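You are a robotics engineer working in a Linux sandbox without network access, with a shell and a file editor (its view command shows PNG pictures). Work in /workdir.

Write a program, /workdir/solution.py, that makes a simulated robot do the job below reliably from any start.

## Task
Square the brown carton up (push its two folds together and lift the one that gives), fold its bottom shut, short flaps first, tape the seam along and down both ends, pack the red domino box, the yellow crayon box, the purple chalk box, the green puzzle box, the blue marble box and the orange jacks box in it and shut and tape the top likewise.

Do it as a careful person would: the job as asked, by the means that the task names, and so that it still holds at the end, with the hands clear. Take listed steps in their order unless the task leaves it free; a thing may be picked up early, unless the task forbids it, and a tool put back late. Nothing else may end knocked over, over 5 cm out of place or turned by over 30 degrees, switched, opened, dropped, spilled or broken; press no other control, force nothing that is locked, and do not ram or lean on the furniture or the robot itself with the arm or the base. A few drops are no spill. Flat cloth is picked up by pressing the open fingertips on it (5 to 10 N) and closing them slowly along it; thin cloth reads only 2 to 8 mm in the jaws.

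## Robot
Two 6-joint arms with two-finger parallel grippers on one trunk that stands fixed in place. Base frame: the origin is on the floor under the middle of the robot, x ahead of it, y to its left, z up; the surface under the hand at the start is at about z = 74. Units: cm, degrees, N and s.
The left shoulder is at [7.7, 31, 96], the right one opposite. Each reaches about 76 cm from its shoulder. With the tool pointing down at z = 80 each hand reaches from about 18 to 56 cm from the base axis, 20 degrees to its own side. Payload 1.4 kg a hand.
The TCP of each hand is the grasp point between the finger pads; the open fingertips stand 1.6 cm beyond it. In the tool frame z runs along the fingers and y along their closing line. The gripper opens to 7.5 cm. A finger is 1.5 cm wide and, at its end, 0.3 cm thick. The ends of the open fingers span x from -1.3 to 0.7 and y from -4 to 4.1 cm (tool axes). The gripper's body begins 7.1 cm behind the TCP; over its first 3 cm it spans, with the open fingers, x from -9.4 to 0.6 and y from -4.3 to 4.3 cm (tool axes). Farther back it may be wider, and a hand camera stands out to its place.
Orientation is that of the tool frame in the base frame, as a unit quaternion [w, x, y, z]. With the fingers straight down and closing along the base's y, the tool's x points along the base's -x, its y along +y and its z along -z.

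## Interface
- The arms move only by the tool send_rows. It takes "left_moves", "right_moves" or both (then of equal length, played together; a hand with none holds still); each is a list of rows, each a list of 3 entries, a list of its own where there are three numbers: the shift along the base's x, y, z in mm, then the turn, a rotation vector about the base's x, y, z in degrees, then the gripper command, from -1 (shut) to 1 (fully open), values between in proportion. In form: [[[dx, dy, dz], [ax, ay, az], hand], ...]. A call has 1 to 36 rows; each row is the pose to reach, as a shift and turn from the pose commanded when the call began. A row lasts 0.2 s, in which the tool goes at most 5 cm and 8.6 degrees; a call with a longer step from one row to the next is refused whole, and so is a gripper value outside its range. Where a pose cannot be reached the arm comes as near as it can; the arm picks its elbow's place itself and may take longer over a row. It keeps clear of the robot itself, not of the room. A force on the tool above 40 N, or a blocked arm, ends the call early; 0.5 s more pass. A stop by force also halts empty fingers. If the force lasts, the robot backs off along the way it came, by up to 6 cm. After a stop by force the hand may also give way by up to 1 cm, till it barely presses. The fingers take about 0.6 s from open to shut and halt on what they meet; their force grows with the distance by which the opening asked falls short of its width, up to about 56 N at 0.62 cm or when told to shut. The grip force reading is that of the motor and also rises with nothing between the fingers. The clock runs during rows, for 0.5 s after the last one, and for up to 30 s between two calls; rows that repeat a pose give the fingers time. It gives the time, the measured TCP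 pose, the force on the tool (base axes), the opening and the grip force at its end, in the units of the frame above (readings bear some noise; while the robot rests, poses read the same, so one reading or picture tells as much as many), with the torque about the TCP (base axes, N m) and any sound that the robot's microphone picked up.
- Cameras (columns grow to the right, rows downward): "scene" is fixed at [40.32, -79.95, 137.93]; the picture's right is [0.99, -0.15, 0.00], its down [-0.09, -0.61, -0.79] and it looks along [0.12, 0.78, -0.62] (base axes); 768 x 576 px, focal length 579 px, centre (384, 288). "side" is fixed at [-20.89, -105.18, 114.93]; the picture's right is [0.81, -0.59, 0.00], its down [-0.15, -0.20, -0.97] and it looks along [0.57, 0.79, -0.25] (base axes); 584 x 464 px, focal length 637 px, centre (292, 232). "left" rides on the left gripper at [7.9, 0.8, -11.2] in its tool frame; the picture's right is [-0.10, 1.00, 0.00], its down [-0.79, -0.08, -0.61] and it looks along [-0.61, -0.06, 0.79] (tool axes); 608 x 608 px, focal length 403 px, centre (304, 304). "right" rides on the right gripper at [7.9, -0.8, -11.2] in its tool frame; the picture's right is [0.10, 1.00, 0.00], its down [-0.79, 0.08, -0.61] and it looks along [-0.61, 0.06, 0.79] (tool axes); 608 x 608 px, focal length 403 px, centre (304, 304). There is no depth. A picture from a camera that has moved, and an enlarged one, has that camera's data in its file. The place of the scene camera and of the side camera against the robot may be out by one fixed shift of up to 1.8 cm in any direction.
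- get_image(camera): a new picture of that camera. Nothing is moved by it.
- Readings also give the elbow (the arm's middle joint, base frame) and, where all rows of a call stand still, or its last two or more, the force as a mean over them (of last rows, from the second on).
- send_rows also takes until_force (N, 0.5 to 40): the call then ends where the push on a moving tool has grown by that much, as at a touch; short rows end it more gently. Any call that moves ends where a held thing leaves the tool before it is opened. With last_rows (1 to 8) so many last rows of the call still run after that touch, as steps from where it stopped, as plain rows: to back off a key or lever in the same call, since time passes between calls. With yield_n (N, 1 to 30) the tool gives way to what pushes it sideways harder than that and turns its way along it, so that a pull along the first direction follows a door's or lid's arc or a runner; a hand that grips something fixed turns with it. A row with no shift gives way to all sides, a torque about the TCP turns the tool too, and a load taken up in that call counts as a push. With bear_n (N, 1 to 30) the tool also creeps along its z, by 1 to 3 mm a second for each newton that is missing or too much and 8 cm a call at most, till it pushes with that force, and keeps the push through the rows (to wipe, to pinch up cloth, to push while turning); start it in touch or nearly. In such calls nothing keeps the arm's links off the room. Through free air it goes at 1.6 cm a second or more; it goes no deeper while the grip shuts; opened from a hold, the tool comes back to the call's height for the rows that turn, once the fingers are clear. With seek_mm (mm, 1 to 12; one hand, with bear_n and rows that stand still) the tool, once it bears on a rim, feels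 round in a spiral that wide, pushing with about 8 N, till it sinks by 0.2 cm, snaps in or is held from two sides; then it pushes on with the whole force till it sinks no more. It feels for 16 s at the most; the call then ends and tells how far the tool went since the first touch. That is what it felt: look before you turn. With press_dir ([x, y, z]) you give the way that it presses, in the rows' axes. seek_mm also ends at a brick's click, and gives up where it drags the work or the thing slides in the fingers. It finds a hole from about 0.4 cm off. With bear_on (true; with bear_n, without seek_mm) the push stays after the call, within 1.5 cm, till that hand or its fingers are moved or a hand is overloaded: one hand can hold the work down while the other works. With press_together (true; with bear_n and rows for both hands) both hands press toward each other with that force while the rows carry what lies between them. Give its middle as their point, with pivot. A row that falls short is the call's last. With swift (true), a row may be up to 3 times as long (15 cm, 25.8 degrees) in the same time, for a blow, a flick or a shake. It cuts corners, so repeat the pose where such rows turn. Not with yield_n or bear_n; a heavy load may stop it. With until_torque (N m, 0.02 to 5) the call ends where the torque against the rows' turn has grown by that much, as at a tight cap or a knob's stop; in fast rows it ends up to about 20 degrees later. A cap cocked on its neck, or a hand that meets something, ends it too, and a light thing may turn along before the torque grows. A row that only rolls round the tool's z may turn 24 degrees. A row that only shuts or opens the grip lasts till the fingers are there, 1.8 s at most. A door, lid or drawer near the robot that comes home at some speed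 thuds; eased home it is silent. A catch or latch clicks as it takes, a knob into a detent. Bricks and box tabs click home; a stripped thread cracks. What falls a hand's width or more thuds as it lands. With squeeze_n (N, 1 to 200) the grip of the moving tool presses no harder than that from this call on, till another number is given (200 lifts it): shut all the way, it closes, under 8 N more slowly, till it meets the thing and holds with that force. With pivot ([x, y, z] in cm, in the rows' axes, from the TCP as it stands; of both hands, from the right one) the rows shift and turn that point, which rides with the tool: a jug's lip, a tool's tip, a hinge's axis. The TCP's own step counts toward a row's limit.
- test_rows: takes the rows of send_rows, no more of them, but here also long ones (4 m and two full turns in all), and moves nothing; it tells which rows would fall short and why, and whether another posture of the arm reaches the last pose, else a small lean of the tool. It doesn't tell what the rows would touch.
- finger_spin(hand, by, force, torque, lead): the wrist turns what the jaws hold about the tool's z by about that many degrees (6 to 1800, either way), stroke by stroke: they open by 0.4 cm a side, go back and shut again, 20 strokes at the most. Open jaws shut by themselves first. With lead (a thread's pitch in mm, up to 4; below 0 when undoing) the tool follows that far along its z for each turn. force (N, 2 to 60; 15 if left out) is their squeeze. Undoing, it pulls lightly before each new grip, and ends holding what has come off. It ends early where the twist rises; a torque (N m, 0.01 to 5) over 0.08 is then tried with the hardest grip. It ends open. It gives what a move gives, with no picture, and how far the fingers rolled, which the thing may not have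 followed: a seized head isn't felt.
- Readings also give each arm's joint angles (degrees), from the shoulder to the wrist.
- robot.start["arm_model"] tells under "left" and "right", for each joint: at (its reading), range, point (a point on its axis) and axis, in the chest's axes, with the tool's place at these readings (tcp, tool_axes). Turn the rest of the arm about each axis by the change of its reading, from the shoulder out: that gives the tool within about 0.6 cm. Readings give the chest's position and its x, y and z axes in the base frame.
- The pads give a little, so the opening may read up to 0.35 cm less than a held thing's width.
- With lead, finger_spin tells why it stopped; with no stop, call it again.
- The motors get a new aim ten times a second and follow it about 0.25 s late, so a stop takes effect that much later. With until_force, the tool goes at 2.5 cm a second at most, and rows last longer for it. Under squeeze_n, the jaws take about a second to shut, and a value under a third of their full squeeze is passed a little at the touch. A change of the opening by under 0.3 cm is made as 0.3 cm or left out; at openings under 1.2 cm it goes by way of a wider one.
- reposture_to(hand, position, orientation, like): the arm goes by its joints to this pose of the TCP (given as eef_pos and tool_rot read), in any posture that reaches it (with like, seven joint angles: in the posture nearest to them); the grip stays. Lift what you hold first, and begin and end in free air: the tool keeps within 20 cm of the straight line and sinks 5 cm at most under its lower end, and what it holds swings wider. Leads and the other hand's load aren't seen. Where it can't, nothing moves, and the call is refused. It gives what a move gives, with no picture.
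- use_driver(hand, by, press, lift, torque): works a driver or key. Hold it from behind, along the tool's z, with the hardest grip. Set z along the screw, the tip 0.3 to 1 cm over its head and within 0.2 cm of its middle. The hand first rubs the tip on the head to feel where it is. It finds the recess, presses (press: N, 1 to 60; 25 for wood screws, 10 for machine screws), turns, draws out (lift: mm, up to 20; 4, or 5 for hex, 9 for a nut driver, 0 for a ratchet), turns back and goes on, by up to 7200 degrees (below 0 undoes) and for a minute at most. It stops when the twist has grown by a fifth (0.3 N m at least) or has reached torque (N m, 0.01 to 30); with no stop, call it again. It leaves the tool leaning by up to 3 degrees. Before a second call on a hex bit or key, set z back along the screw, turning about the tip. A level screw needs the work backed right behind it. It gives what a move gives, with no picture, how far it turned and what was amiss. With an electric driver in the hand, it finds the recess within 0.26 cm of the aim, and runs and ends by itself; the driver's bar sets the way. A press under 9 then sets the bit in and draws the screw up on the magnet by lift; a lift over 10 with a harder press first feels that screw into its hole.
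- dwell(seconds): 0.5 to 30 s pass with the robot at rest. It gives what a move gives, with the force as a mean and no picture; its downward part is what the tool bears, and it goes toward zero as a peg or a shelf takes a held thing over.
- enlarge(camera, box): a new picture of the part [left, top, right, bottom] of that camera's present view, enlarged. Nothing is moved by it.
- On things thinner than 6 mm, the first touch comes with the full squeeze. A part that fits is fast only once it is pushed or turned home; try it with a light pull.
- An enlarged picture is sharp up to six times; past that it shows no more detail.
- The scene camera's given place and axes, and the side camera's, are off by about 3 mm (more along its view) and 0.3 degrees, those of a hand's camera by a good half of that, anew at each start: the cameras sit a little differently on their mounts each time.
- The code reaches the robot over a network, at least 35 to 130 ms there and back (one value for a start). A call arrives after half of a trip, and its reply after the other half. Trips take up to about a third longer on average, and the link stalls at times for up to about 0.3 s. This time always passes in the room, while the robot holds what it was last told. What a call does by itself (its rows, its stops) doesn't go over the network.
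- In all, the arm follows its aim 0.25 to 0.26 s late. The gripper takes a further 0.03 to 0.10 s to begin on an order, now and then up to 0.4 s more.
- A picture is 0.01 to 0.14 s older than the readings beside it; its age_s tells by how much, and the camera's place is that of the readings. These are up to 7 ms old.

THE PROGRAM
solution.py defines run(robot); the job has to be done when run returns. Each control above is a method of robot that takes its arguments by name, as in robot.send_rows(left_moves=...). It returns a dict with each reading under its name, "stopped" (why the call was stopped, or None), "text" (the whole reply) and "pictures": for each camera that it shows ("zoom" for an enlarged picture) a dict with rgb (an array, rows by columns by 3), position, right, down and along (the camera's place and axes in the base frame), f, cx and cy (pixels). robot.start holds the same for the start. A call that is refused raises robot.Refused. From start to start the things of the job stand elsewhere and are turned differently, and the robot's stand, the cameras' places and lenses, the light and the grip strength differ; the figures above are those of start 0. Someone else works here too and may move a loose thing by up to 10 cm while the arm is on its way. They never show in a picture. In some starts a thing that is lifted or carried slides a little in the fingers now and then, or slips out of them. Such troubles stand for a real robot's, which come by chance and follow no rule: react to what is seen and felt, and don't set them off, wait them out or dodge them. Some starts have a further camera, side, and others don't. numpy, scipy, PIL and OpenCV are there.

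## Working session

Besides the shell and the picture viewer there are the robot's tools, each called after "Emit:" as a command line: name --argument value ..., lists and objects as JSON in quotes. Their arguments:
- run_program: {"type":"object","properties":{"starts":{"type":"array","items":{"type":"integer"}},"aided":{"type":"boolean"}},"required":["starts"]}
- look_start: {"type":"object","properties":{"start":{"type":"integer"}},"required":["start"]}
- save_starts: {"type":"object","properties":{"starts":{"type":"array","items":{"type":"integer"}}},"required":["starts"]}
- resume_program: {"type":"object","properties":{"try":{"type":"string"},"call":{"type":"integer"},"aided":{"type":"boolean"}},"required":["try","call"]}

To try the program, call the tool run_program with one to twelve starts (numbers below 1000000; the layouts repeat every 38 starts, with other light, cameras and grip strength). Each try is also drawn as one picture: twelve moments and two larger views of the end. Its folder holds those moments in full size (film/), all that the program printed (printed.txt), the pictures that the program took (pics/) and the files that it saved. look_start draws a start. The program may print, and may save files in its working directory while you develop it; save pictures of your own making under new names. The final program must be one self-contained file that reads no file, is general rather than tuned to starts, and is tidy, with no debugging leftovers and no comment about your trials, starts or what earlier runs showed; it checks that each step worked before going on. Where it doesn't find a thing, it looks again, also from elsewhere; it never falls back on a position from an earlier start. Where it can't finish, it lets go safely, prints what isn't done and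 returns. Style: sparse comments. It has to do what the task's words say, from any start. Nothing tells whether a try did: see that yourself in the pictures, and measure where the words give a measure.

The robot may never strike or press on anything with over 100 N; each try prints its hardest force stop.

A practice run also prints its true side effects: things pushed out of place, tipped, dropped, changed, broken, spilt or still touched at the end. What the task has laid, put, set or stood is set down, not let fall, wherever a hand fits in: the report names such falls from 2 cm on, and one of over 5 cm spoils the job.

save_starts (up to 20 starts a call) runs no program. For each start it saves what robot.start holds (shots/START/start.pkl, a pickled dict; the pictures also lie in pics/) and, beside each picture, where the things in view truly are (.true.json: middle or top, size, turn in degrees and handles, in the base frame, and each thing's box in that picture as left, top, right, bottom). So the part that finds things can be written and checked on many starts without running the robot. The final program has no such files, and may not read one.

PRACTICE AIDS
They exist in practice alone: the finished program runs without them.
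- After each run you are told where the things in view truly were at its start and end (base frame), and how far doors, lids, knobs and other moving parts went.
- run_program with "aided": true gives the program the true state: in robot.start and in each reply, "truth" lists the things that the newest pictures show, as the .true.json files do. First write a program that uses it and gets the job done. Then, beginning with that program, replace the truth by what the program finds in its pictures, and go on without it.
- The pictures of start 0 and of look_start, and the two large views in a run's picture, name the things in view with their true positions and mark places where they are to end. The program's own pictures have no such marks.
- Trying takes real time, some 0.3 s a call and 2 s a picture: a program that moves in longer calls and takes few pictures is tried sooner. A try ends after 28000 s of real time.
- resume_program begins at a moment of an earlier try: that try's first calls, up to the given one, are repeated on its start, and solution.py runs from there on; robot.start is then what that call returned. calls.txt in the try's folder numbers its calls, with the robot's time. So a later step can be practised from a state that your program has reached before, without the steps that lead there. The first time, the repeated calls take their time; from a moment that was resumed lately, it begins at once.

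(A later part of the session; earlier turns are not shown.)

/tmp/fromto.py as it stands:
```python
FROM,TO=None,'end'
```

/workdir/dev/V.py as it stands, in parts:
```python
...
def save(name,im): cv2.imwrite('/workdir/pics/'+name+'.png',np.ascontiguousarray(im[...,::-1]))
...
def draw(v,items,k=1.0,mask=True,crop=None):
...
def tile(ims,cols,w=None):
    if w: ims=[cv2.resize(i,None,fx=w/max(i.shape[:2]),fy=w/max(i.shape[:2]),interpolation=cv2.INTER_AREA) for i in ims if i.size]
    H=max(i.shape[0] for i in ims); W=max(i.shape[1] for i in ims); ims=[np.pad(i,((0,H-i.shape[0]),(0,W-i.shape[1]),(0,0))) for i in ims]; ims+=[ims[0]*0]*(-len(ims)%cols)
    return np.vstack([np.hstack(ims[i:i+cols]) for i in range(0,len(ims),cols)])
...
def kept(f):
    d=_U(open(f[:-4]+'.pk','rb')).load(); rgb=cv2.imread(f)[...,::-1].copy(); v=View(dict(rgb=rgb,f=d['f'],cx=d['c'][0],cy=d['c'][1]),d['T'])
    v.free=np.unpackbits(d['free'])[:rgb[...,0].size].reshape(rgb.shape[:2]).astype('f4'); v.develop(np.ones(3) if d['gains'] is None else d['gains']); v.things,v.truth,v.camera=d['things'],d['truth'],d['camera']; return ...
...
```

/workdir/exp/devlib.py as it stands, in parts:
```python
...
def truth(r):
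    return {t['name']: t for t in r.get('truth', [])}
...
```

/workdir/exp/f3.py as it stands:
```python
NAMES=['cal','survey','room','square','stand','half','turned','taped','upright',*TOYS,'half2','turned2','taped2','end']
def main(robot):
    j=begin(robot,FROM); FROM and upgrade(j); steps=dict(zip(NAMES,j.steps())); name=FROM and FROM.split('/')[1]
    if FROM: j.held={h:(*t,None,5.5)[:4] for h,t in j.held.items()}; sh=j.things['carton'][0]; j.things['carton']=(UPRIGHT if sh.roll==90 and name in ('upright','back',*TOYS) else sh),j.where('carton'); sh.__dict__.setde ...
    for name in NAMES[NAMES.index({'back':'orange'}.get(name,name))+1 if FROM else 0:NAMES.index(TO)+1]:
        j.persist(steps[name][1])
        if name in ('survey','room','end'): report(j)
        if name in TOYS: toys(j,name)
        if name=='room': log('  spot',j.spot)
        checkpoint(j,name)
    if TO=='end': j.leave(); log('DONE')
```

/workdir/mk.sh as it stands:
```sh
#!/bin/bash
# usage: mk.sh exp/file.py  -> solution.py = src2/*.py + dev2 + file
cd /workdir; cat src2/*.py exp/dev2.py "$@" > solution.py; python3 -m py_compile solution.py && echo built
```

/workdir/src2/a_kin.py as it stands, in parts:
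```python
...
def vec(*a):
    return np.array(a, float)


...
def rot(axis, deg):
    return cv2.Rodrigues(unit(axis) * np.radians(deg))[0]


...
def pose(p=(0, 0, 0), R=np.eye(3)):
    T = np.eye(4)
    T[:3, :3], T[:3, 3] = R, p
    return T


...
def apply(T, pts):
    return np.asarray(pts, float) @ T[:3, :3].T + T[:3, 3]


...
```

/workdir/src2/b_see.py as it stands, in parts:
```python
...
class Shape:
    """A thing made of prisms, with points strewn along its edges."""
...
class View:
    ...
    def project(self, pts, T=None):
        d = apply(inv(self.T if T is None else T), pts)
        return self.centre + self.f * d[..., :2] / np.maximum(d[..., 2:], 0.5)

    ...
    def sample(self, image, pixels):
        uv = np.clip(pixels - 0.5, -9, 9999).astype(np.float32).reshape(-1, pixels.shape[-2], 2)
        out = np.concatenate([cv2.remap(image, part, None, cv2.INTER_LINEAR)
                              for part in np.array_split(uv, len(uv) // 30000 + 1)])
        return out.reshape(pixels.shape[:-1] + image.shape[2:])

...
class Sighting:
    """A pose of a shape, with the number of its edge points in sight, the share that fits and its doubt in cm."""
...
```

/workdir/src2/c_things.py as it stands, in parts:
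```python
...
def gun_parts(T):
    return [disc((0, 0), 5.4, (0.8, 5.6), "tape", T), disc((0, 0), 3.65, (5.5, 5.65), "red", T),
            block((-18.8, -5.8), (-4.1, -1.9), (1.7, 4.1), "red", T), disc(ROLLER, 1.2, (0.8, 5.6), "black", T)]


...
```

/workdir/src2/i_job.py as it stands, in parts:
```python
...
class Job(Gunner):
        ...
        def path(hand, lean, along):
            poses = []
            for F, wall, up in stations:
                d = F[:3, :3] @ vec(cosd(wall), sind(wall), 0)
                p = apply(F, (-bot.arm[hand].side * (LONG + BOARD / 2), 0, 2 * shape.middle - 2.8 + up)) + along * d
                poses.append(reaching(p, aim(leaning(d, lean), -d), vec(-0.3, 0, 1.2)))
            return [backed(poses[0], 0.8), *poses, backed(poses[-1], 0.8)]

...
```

View /workdir/runs/118_start2/film.png

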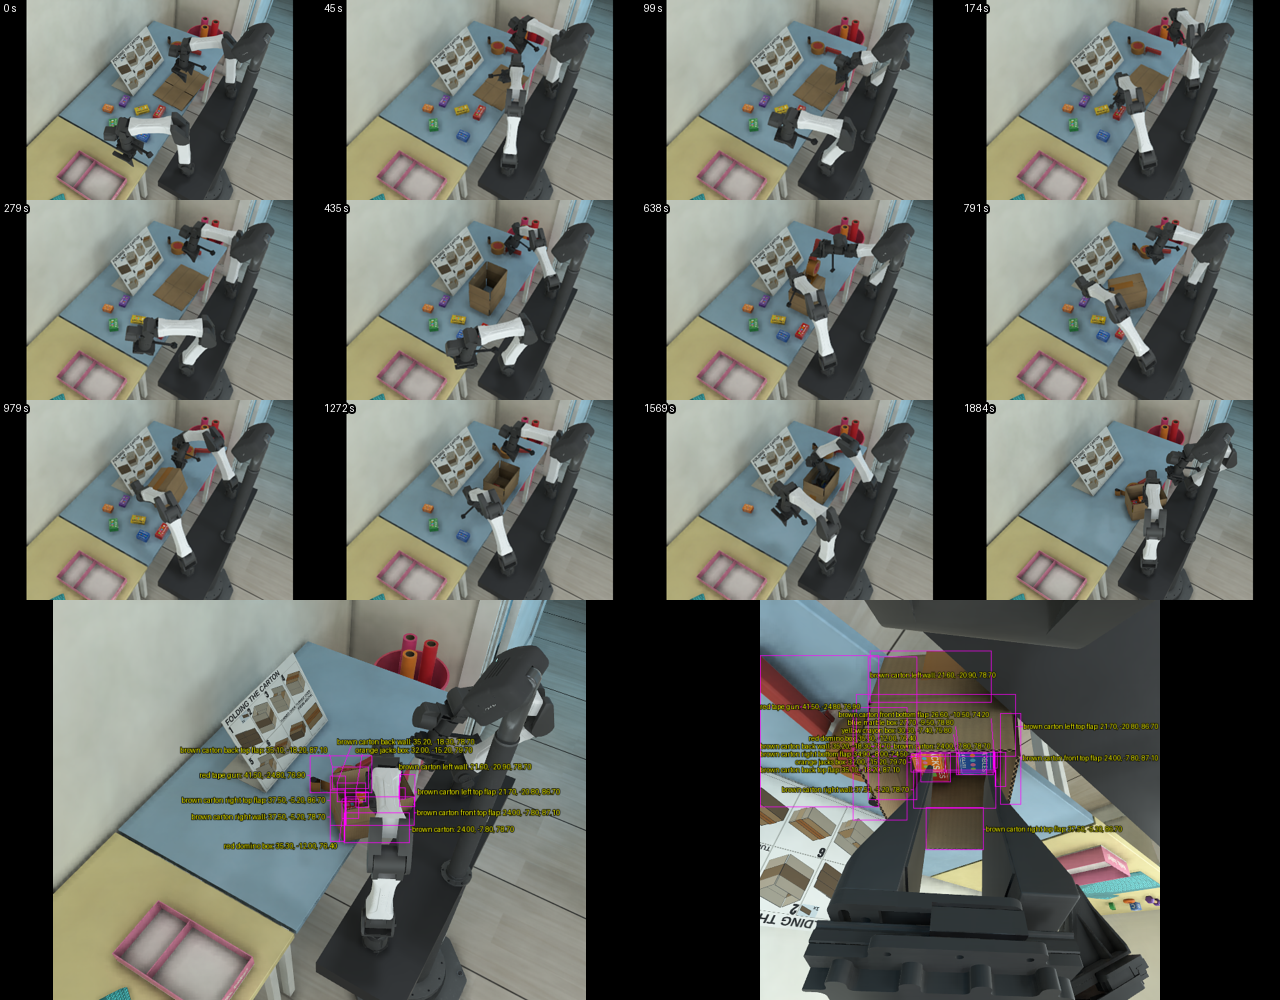

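```bash
cd /workdir && sed -n '/CHECKPOINT stand/,$p' runs/118_start6/log.txt | cut -c1-200 | head -24; grep -n -B9 -A12 "strip:1808" runs/118_start6/trace.txt | cut -c1-190; ls runs/118_start6/*.png | sed 's/.*\///' | tr '\n' ' ' | cut -c1-3000 | tail -c 1500
```

```text
CHECKPOINT stand call 216 t 366.1 real 339
  see true_up:2089>see_shear:2076 (45.2,-11.6,-91)->(45.2,-11.6,-91) r-90 w90 n403 sh0.86 sc0.59 v1 | [37.5, -11.5, 86.1] yaw -90.0 tilt 90 wall 88.7 
  see fold_and_tape:2372>fold_short_flaps:2172 (45.2,-11.5,-90)->(45.2,-11.6,-90) r-90 w90 n423 sh0.51 sc0.39 v3 | [37.5, -11.5, 86.1] yaw -89.0 tilt 90 wall 88.6 lbf=64 rbf=64
  see fold_and_tape:2374>fold_far_flap:2265 (45.2,-11.6,-90)->(45.2,-11.5,-91) r-90 w90 n208 sh0.84 sc0.68 v1 | [37.5, -11.7, 86.1] yaw -90.0 tilt 90 wall 91.1 bbf=75 lbf=89 rbf=88
  see fold_and_tape:2374>fold_far_flap:2276 (45.2,-11.5,-91)->(44.4,-11.8,-90) r-90 w90 n297 sh0.56 sc0.40 v2 | [36.6, -11.6, 86.1] yaw -90.0 tilt 90 wall 89.7 bbf=90 lbf=90 rbf=90
  see fold_and_tape:2376>fold_near_flap:2307 (44.4,-11.8,-90)->(46.5,-11.7,-92) r-90 w90 n393 sh0.80 sc0.48 v2 | [39.0, -11.4, 86.1] yaw -91.0 tilt 91 wall 88.7 bbf=90 fbf=90 lbf=90 rbf=90
  !! STOP tape_half:2347>strip:1808 stopped in row 35 (right hand): the held thing left the tool; the commanded pose is now the measured one
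  !! FAIL strip:1808>travel:908 stopped in row 35 (right hand): the held thing left the tool; the commanded pose is now the measured
  !! FAIL find:1365>search:1157 the gun is not to be found
  see g:2733>recover:2481 (46.5,-11.7,-92)->(46.6,-11.8,-92) r-90 w90 n430 sh0.89 sc0.50 v1 | [38.9, -11.4, 86.1] yaw -92.0 tilt 90 wall 89.2 bbf=53 fbf=52 lbf=88 rbf=88
  !! FAIL find:1365>search:1157 the gun is not to be found
  see g:2733>recover:2481 (46.6,-11.7,-92)->(46.6,-11.8,-92) r-90 w90 n430 sh0.90 sc0.51 v1 | [38.9, -11.4, 86.1] yaw -92.0 tilt 90 wall 89.2 bbf=53 fbf=52 lbf=88 rbf=88
  !! FAIL find:1365>search:1157 the gun is not to be found
  see g:2733>recover:2481 (46.6,-11.8,-93)->(46.6,-11.8,-92) r-90 w90 n430 sh0.90 sc0.51 v1 | [38.9, -11.4, 86.1] yaw -92.0 tilt 90 wall 89.2 bbf=53 fbf=52 lbf=88 rbf=88
  !! FAIL find:1365>search:1157 the gun is not to be found
ABORT Failure('the gun is not to be found') [('main', 2753), ('_persisting', 2739), ('persist', 2506), ('g', 2733), ('fold_and_tape', 2363), ('stage_gun', 1727), ('move_gun', 1665), ('take', 1306), ('
  TRUE abort [38.9, -11.4, 86.1] yaw -92.0 tilt 90 wall 89.2 bbf=53 fbf=52 lbf=88 rbf=88
230-360 take:1303>settle:823 l [46.3 -8.9 90.9] e[-0.8  0.3 -0.5] r3 w3.59 p[ -0.  -0. -22.] r [ 46.7 -64.5  82.5] e[-0.  -0.1 -0.1] r0 w5.52
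231-363 pick_gun:1747>take:1312 l [46.3 -8.9 90.9] e[-0.7  0.3 -0.5] r3 w3.59 p[ -0.  -0. -22.] r [ 47.1 -64.3  78.4] e[-0.3 -0.  -0.3] r1 w5.52
232-364 take:1313>settle:823 l [46.3 -8.9 90.9] e[-0.7  0.3 -0.5] r3 w3.59 p[ -0.  -0. -22.] r [ 47.2 -64.4  78.5] e[-0.1 -0.1 -0.2] r0 w5.52
233-365 take:1313>settle:823 l [46.4 -8.9 90.9] e[-0.7  0.3 -0.5] r3 w3.59 p[ -0.  -0. -22.] r [ 47.4 -64.4  78.5] e[ 0.  -0.1 -0.2] r0 w5.52
234-366 take:1313>settle:823 l [46.4 -8.9 90.9] e[-0.7  0.3 -0.5] r3 w3.59 p[ -0.  -0. -22.] r [ 47.3 -64.   78.3] e[-0.1  0.3 -0.4] r1 w5.52
235-367 pick_gun:1747>take:1314 l [46.4 -8.9 90.9] e[-0.7  0.3 -0.5] r3 w3.59 p[ -0.  -0. -22.] r [ 47.9 -64.1  75.1] e[0.1 0.1 0.4] r0 w5.52
236-368 take:1315>settle:823 l [46.4 -8.9 90.9] e[-0.7  0.3 -0.5] r3 w3.59 p[ -0.  -0. -22.] r [ 47.7 -64.   74.7] e[-0.1  0.1 -0. ] r0 w5.52
237-369 take:1317>jaws:849 l [46.4 -8.9 90.9] e[-0.7  0.3 -0.5] r3 w3.59 p[ -0.  -0. -22.] r [ 47.7 -64.   74.7] e[-0.1  0.1 -0. ] r0 w2.18
238-370 pick_gun:1747>take:1322 l [46.4 -8.9 90.9] e[-0.7  0.3 -0.5] r3 w3.59 p[ -0.  -0. -22.] r [ 47.7 -63.8  77.5] e[-0.1  0.3 -0.8] r1 w2.18
239:371 strip:1808>travel:908 r [ 49.  -31.1  95.1] e[0. 0. 0.] r0 w0.0 heard: thud
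240-372 let_go:1389>jaws:849 l [46.5 -9.  91.6] e[-0.1 -0.1  0.2] r0 w3.59
241-373 recover:2471>let_go:1392 l [46.7 -9.2 92.5] e[ 0.2 -0.1  0.9] r1 w3.61
242-374 let_go:1381>jaws:849 r [ 49.  -31.1  95.1] e[ 0. -0.  0.] r0 w0.0
243-375 let_go:1389>jaws:849 r [ 49.3 -37.5 113.6] e[-0. -0.  0.] r0 w0.0
244-376 recover:2471>let_go:1392 r [ 49.2 -37.5 113.7] e[-0.1 -0.   0.1] r0 w0.0
245-377 let_go:1394>back_off:841 l [46.8 -7.6 96.2] e[-0.1  0.  -1.4] r1 w3.59
246-378 search:1146>jaws:849 l [46.8 -7.4 97.3] e[-0.   0.1 -0.3] r1 w0.0 r [ 49.2 -37.5 113.8] e[0.  0.  0.1] r0 w0.0
247-380 stand_back:935>travel:908 l [ 33.4  37.5 100.3] e[-0.1 -0.  -0.3] r1 w0.0
248-383 stand_back:935>travel:908 l [ 33.2  37.5 100.3] e[-0.2 -0.  -0.3] r1 w0.0
249-385 glance:1107>travel:908 r [ 43.2 -37.6  91.4] e[-0.1 -0.1 -0.2] r1 w0.0
250-388 glance:1107>travel:908 r [ 32.7 -47.2 100.8] e[-0.2 -0.1  0. ] r1 w0.0
251-391 stand_back:935>travel:908 l [ 33.2  37.5 100.3] e[-0.3  0.  -0.3] r1 w0.0
earch_right.png s065_search_right.png s066_search_right.png s067_search_right.png s068_search_right.png s069_search_right.png s070_search_right.png s071_search_left.png s072_search_left.png s073_search_left.png s074_search_right.png s075_search_right.png s076_search_left.png s077_search_left.png s078_search_left.png s079_search_left.png s080_search_left.png s081_search_left.png s082_search_left.png s083_search_left.png s084_see_carton_scene.png s085_recover_left.png s086_recover_right.png s087_take_right.png s088_search_scene.png s089_search_scene.png s090_search_right.png s091_search_right.png s092_search_right.png s093_search_right.png s094_search_right.png s095_search_right.png s096_search_right.png s097_search_right.png s098_search_right.png s099_search_right.png s100_search_right.png s101_search_right.png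 s102_search_right.png s103_search_left.png s104_search_left.png s105_search_left.png s106_search_right.png s107_search_left.png s108_search_left.png s109_search_left.png s110_search_left.png s111_search_left.png s112_search_left.png s113_search_left.png s114_search_left.png s115_see_carton_scene.png s116_recover_left.png s117_recover_right.png s118_take_right.png s119_search_scene.png s120_search_scene.png s121_search_right.png s122_search_right.png s123_search_right.png s124_search_right.png s125_search_right.png s126_search_right.png s127_search_right.png s128_search_right.png s129_search_right.png s130_search_right.png s131_search_right.png s132_search_right.png s13
```

View /workdir/runs/118_start6/film.png

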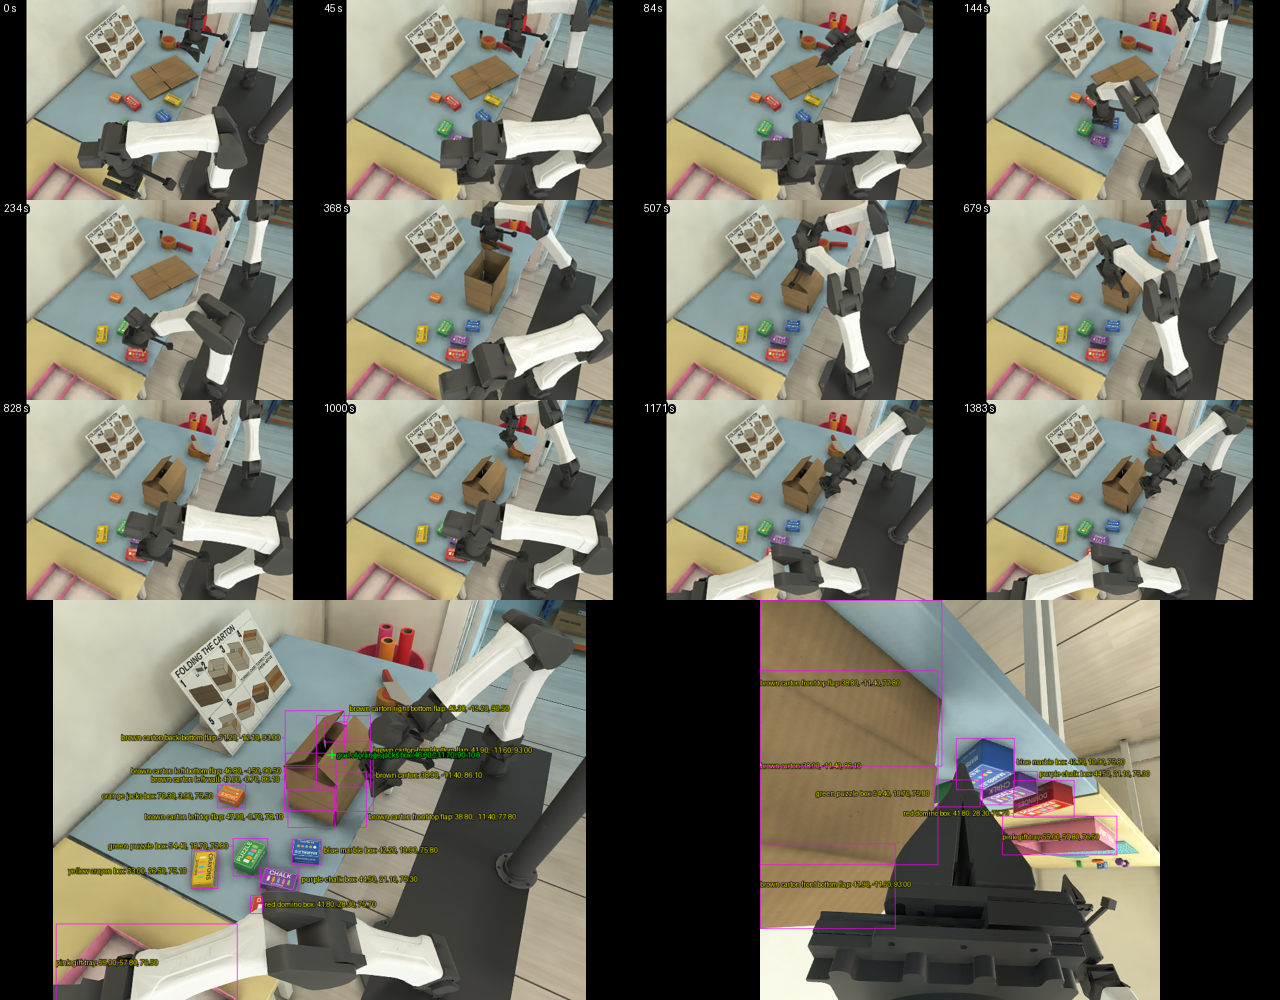

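```bash
cd /workdir && ls runs/118_start6/*.png | sed 's/.*\///' | sed -n 48,66p | tr '\n' ' '; python3 - <<'EOF'
import sys,glob; sys.path.insert(0,'/workdir/dev')
from V import *
fs=sorted(glob.glob('/workdir/runs/118_start6/s0[5-8]*_*.png')); ims=[]
for f in fs:
    v=kept(f); t=v.truth.get('red tape gun')
    if t and ('search' in f or 'take' in f) and int(f.split('/s')[-1][:3])>54: print(f[-24:],t['centre'],t['yaw'],t['tilt']); ims.append(draw(v,[],1))
save('a',tile(ims[:12],4,380))
EOF
```

```text
s047_approach_left.png s048_approach_right.png s049_see_carton_scene.png s050_see_carton_left.png s051_see_carton_right.png s052_see_carton_scene.png s053_see_carton_scene.png s054_see_carton_left.png s055_see_carton_scene.png s056_see_carton_right.png s057_take_right.png s058_search_scene.png s059_search_scene.png s060_search_right.png s061_search_right.png s062_search_right.png s063_search_right.png s064_search_right.png s065_search_right.png art6/s057_take_right.png [51.6, -60.5, 76.9] 21.0 0
t6/s060_search_right.png [45.1, -60.9, 76.7] 125.0 176
t6/s061_search_right.png [45.1, -60.9, 76.7] 125.0 176
t6/s062_search_right.png [45.1, -60.9, 76.7] 125.0 176
t6/s064_search_right.png [45.1, -60.9, 76.7] 125.0 176
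t6/s065_search_right.png [45.1, -60.9, 76.7] 125.0 176
t6/s066_search_right.png [45.1, -60.9, 76.7] 125.0 176
t6/s069_search_right.png [45.1, -60.9, 76.7] 125.0 176
t6/s070_search_right.png [45.1, -60.9, 76.7] 125.0 176
rt6/s071_search_left.png [45.1, -60.9, 76.7] 125.0 176
rt6/s072_search_left.png [45.1, -60.9, 76.7] 125.0 176
rt6/s073_search_left.png [45.1, -60.9, 76.7] 125.0 176
art6/s087_take_right.png [45.1, -60.9, 76.7] 125.0 176
t6/s088_search_scene.png [45.1, -60.9, 76.7] 125.0 176
t6/s089_search_scene.png [45.1, -60.9, 76.7] 125.0 176
```

View /workdir/pics/a.png

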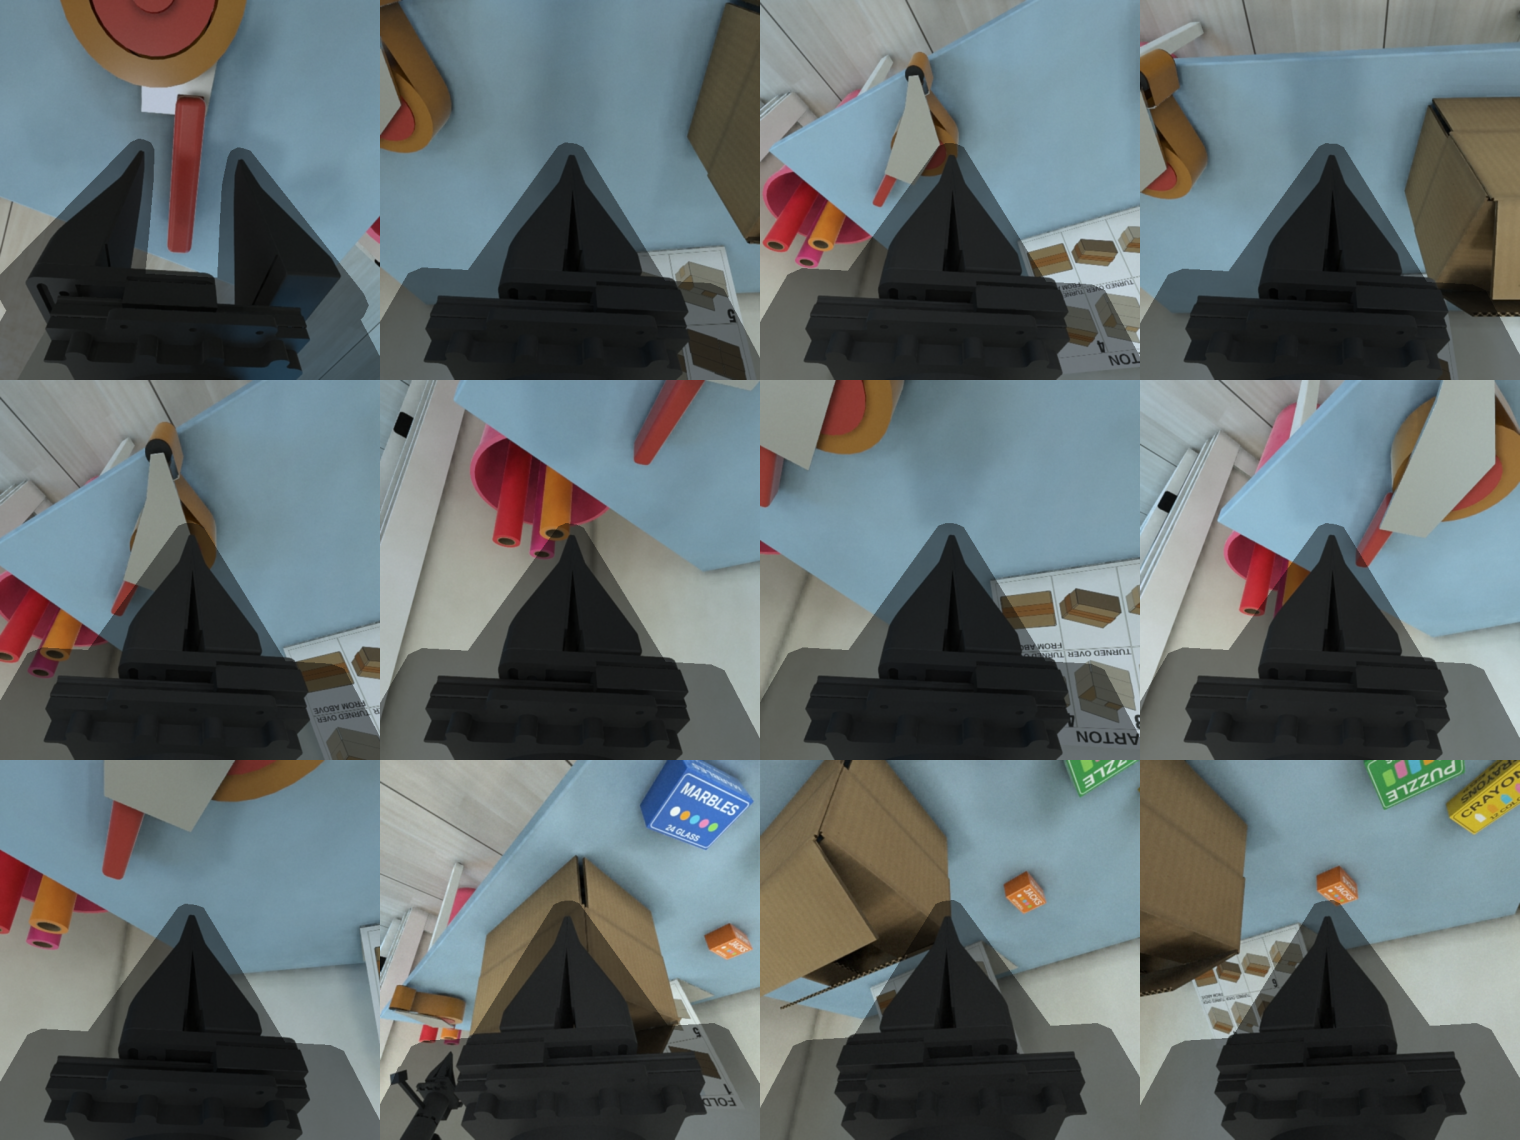

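```bash
cd /workdir && cat > /tmp/t2.py <<'EOF'
import sys,glob; sys.path.insert(0,'/workdir/dev')
from V import *
d='/workdir/runs/118_start6/'
vs=[kept(d+f) for f in ('s061_search_right.png','s064_search_right.png','s069_search_right.png','s060_search_right.png','s070_search_right.png','s062_search_right.png')]
body=Shape(gun_parts(np.eye(4)),0.5)
R=rot(Z,125)@rot(X,180); T=pose(vec(45.1+.5,-60.9,76.7)-R@vec(-4,-.8,2.9),R)
s=Sighting(vs,body,T,(1.5,1,.8,.5,.3,.2),nudged,(2,2,2,10,10,10)); T=s.T; print(s.share,s.count,T.round(2),apply(T,(-4,-.8,2.9)))
pickle.dump(T,open('/tmp/gT.pk','wb'))
ims=[draw(v,[(body,T)],1.0) for v in vs[:3]]
g=np.stack(np.meshgrid(np.arange(-20,16,.06),np.arange(-12,8,.06),[0.0],indexing='xy'),-1)[:,:,0]
for v in vs[:3]:
    im=(v.sample(v.rgb,v.project(apply(T,g)))*255).astype('u1').copy()
    for x in range(-20,16,2): cv2.line(im,(int((x+20)/.06),0),(int((x+20)/.06),400),(255,255,255) if x%10==0 else (0,0,0),1)
    for y in range(-12,8,2): cv2.line(im,(0,int((y+12)/.06)),(700,int((y+12)/.06)),(255,255,255) if y%10==0 else (0,0,0),1)
    ims.append(im)
save('a',tile(ims,3))
EOF
python3 /tmp/t2.py
```

```text
0.5951056729699666 899 [[ -0.58   0.81  -0.01  44.03]
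 [  0.81   0.58   0.07 -58.07]
 [  0.07   0.03  -1.    79.42]
 [  0.     0.     0.     1.  ]] [ 45.66 -61.57  76.24]
```

View /workdir/pics/a.png

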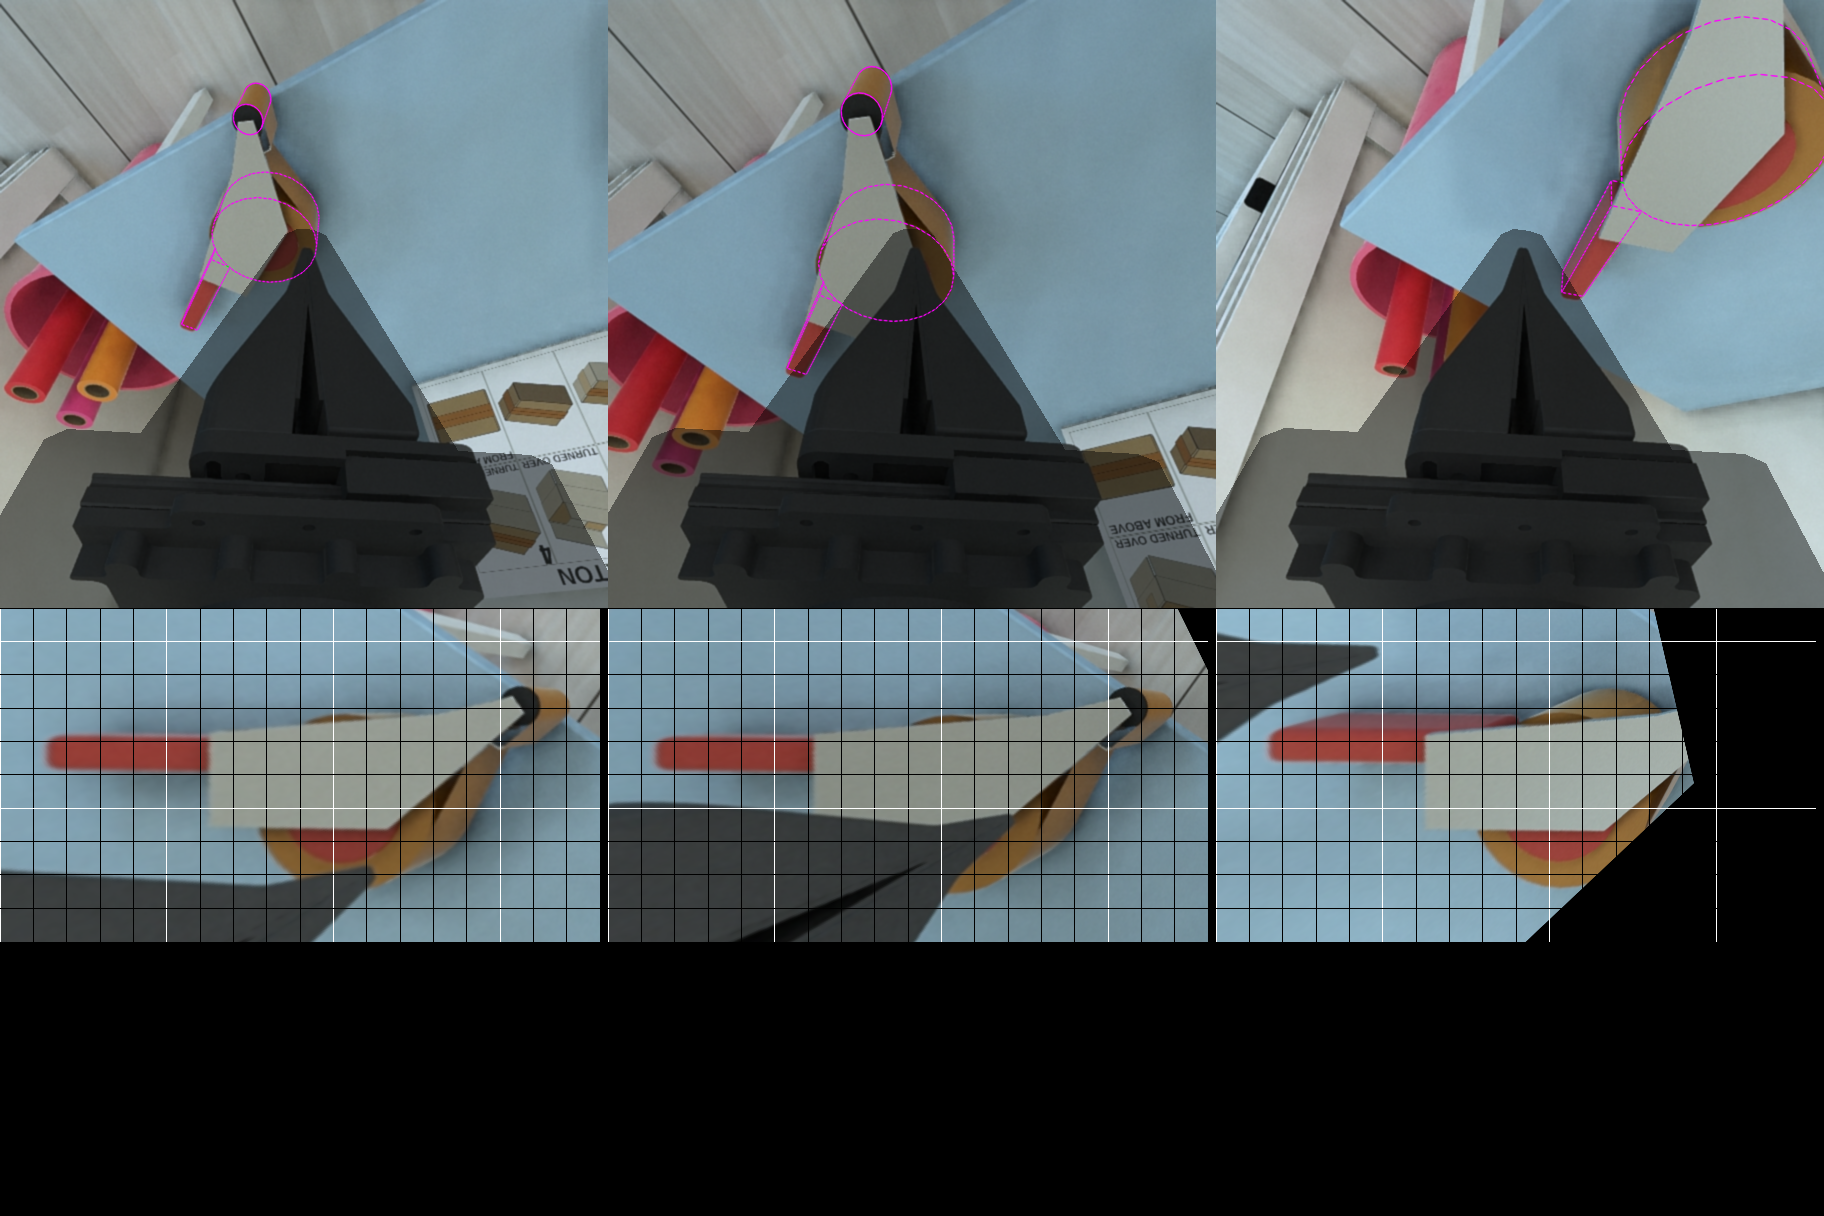

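```bash
cd /workdir; ls; wc -l src2/*.py; cat go.sh; cat s.sh; cat dev/ed.py
```

```text
__pycache__
dev
dry.sh
exp
go.sh
l.sh
mk.sh
o.sh
pics
runs
s.sh
shots
solution.py
src
src2
start0
t.sh
v.sh
   209 src2/a_kin.py
   298 src2/b_see.py
    68 src2/c_things.py
   418 src2/d_bot.py
    77 src2/e_cal.py
   169 src2/f_look.py
   383 src2/g_hand.py
   227 src2/h_gun.py
   695 src2/i_job.py
  2544 total
#!/bin/bash
# usage: go.sh FROM|- TO [file]
cd /workdir; f=$([ "$1" = - ] && echo None || echo "'$1'"); echo "FROM,TO=$f,'$2'" > /tmp/fromto.py; ./mk.sh ${3:-exp/f3.py} /tmp/fromto.py
[ "$1" != - ] && grep "CHECKPOINT ${1#*/} " runs/${1%/*}/log.txt
#!/bin/bash
# summary of runs: s.sh 083 084 ...
cd /workdir; for n in "${@:-$(ls runs | tail -1 | cut -c1-3)}"; do for d in runs/${n}_*; do echo "== $d: $(grep CHECKPOINT $d/log.txt | tail -1)"; awk '/CHECKPOINT/{c=$2; next} /!! (FAIL|REACH)|ABORT|DONE|TOY|  tape /{print "  [" c "]" substr($0,1,175)}' $d/log.txt | grep -v "${EX:-zzzz}"; done; done
def sub(f,a,b,n=1):
    f=f if '/' in f else next(x for x in __import__('glob').glob('/workdir/src2/'+f+'_*.py'))
    s=open(f).read(); assert a in s,(f,a); open(f,'w').write(s.replace(a,b) if n==0 else s.replace(a,b,n))
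def between(f,a,b,new):
    f=f if '/' in f else next(x for x in __import__('glob').glob('/workdir/src2/'+f+'_*.py'))
    s=open(f).read(); i=s.index(a); k=s.index(b,i+1) if b else len(s); open(f,'w').write(s[:i]+new+s[k:])
```

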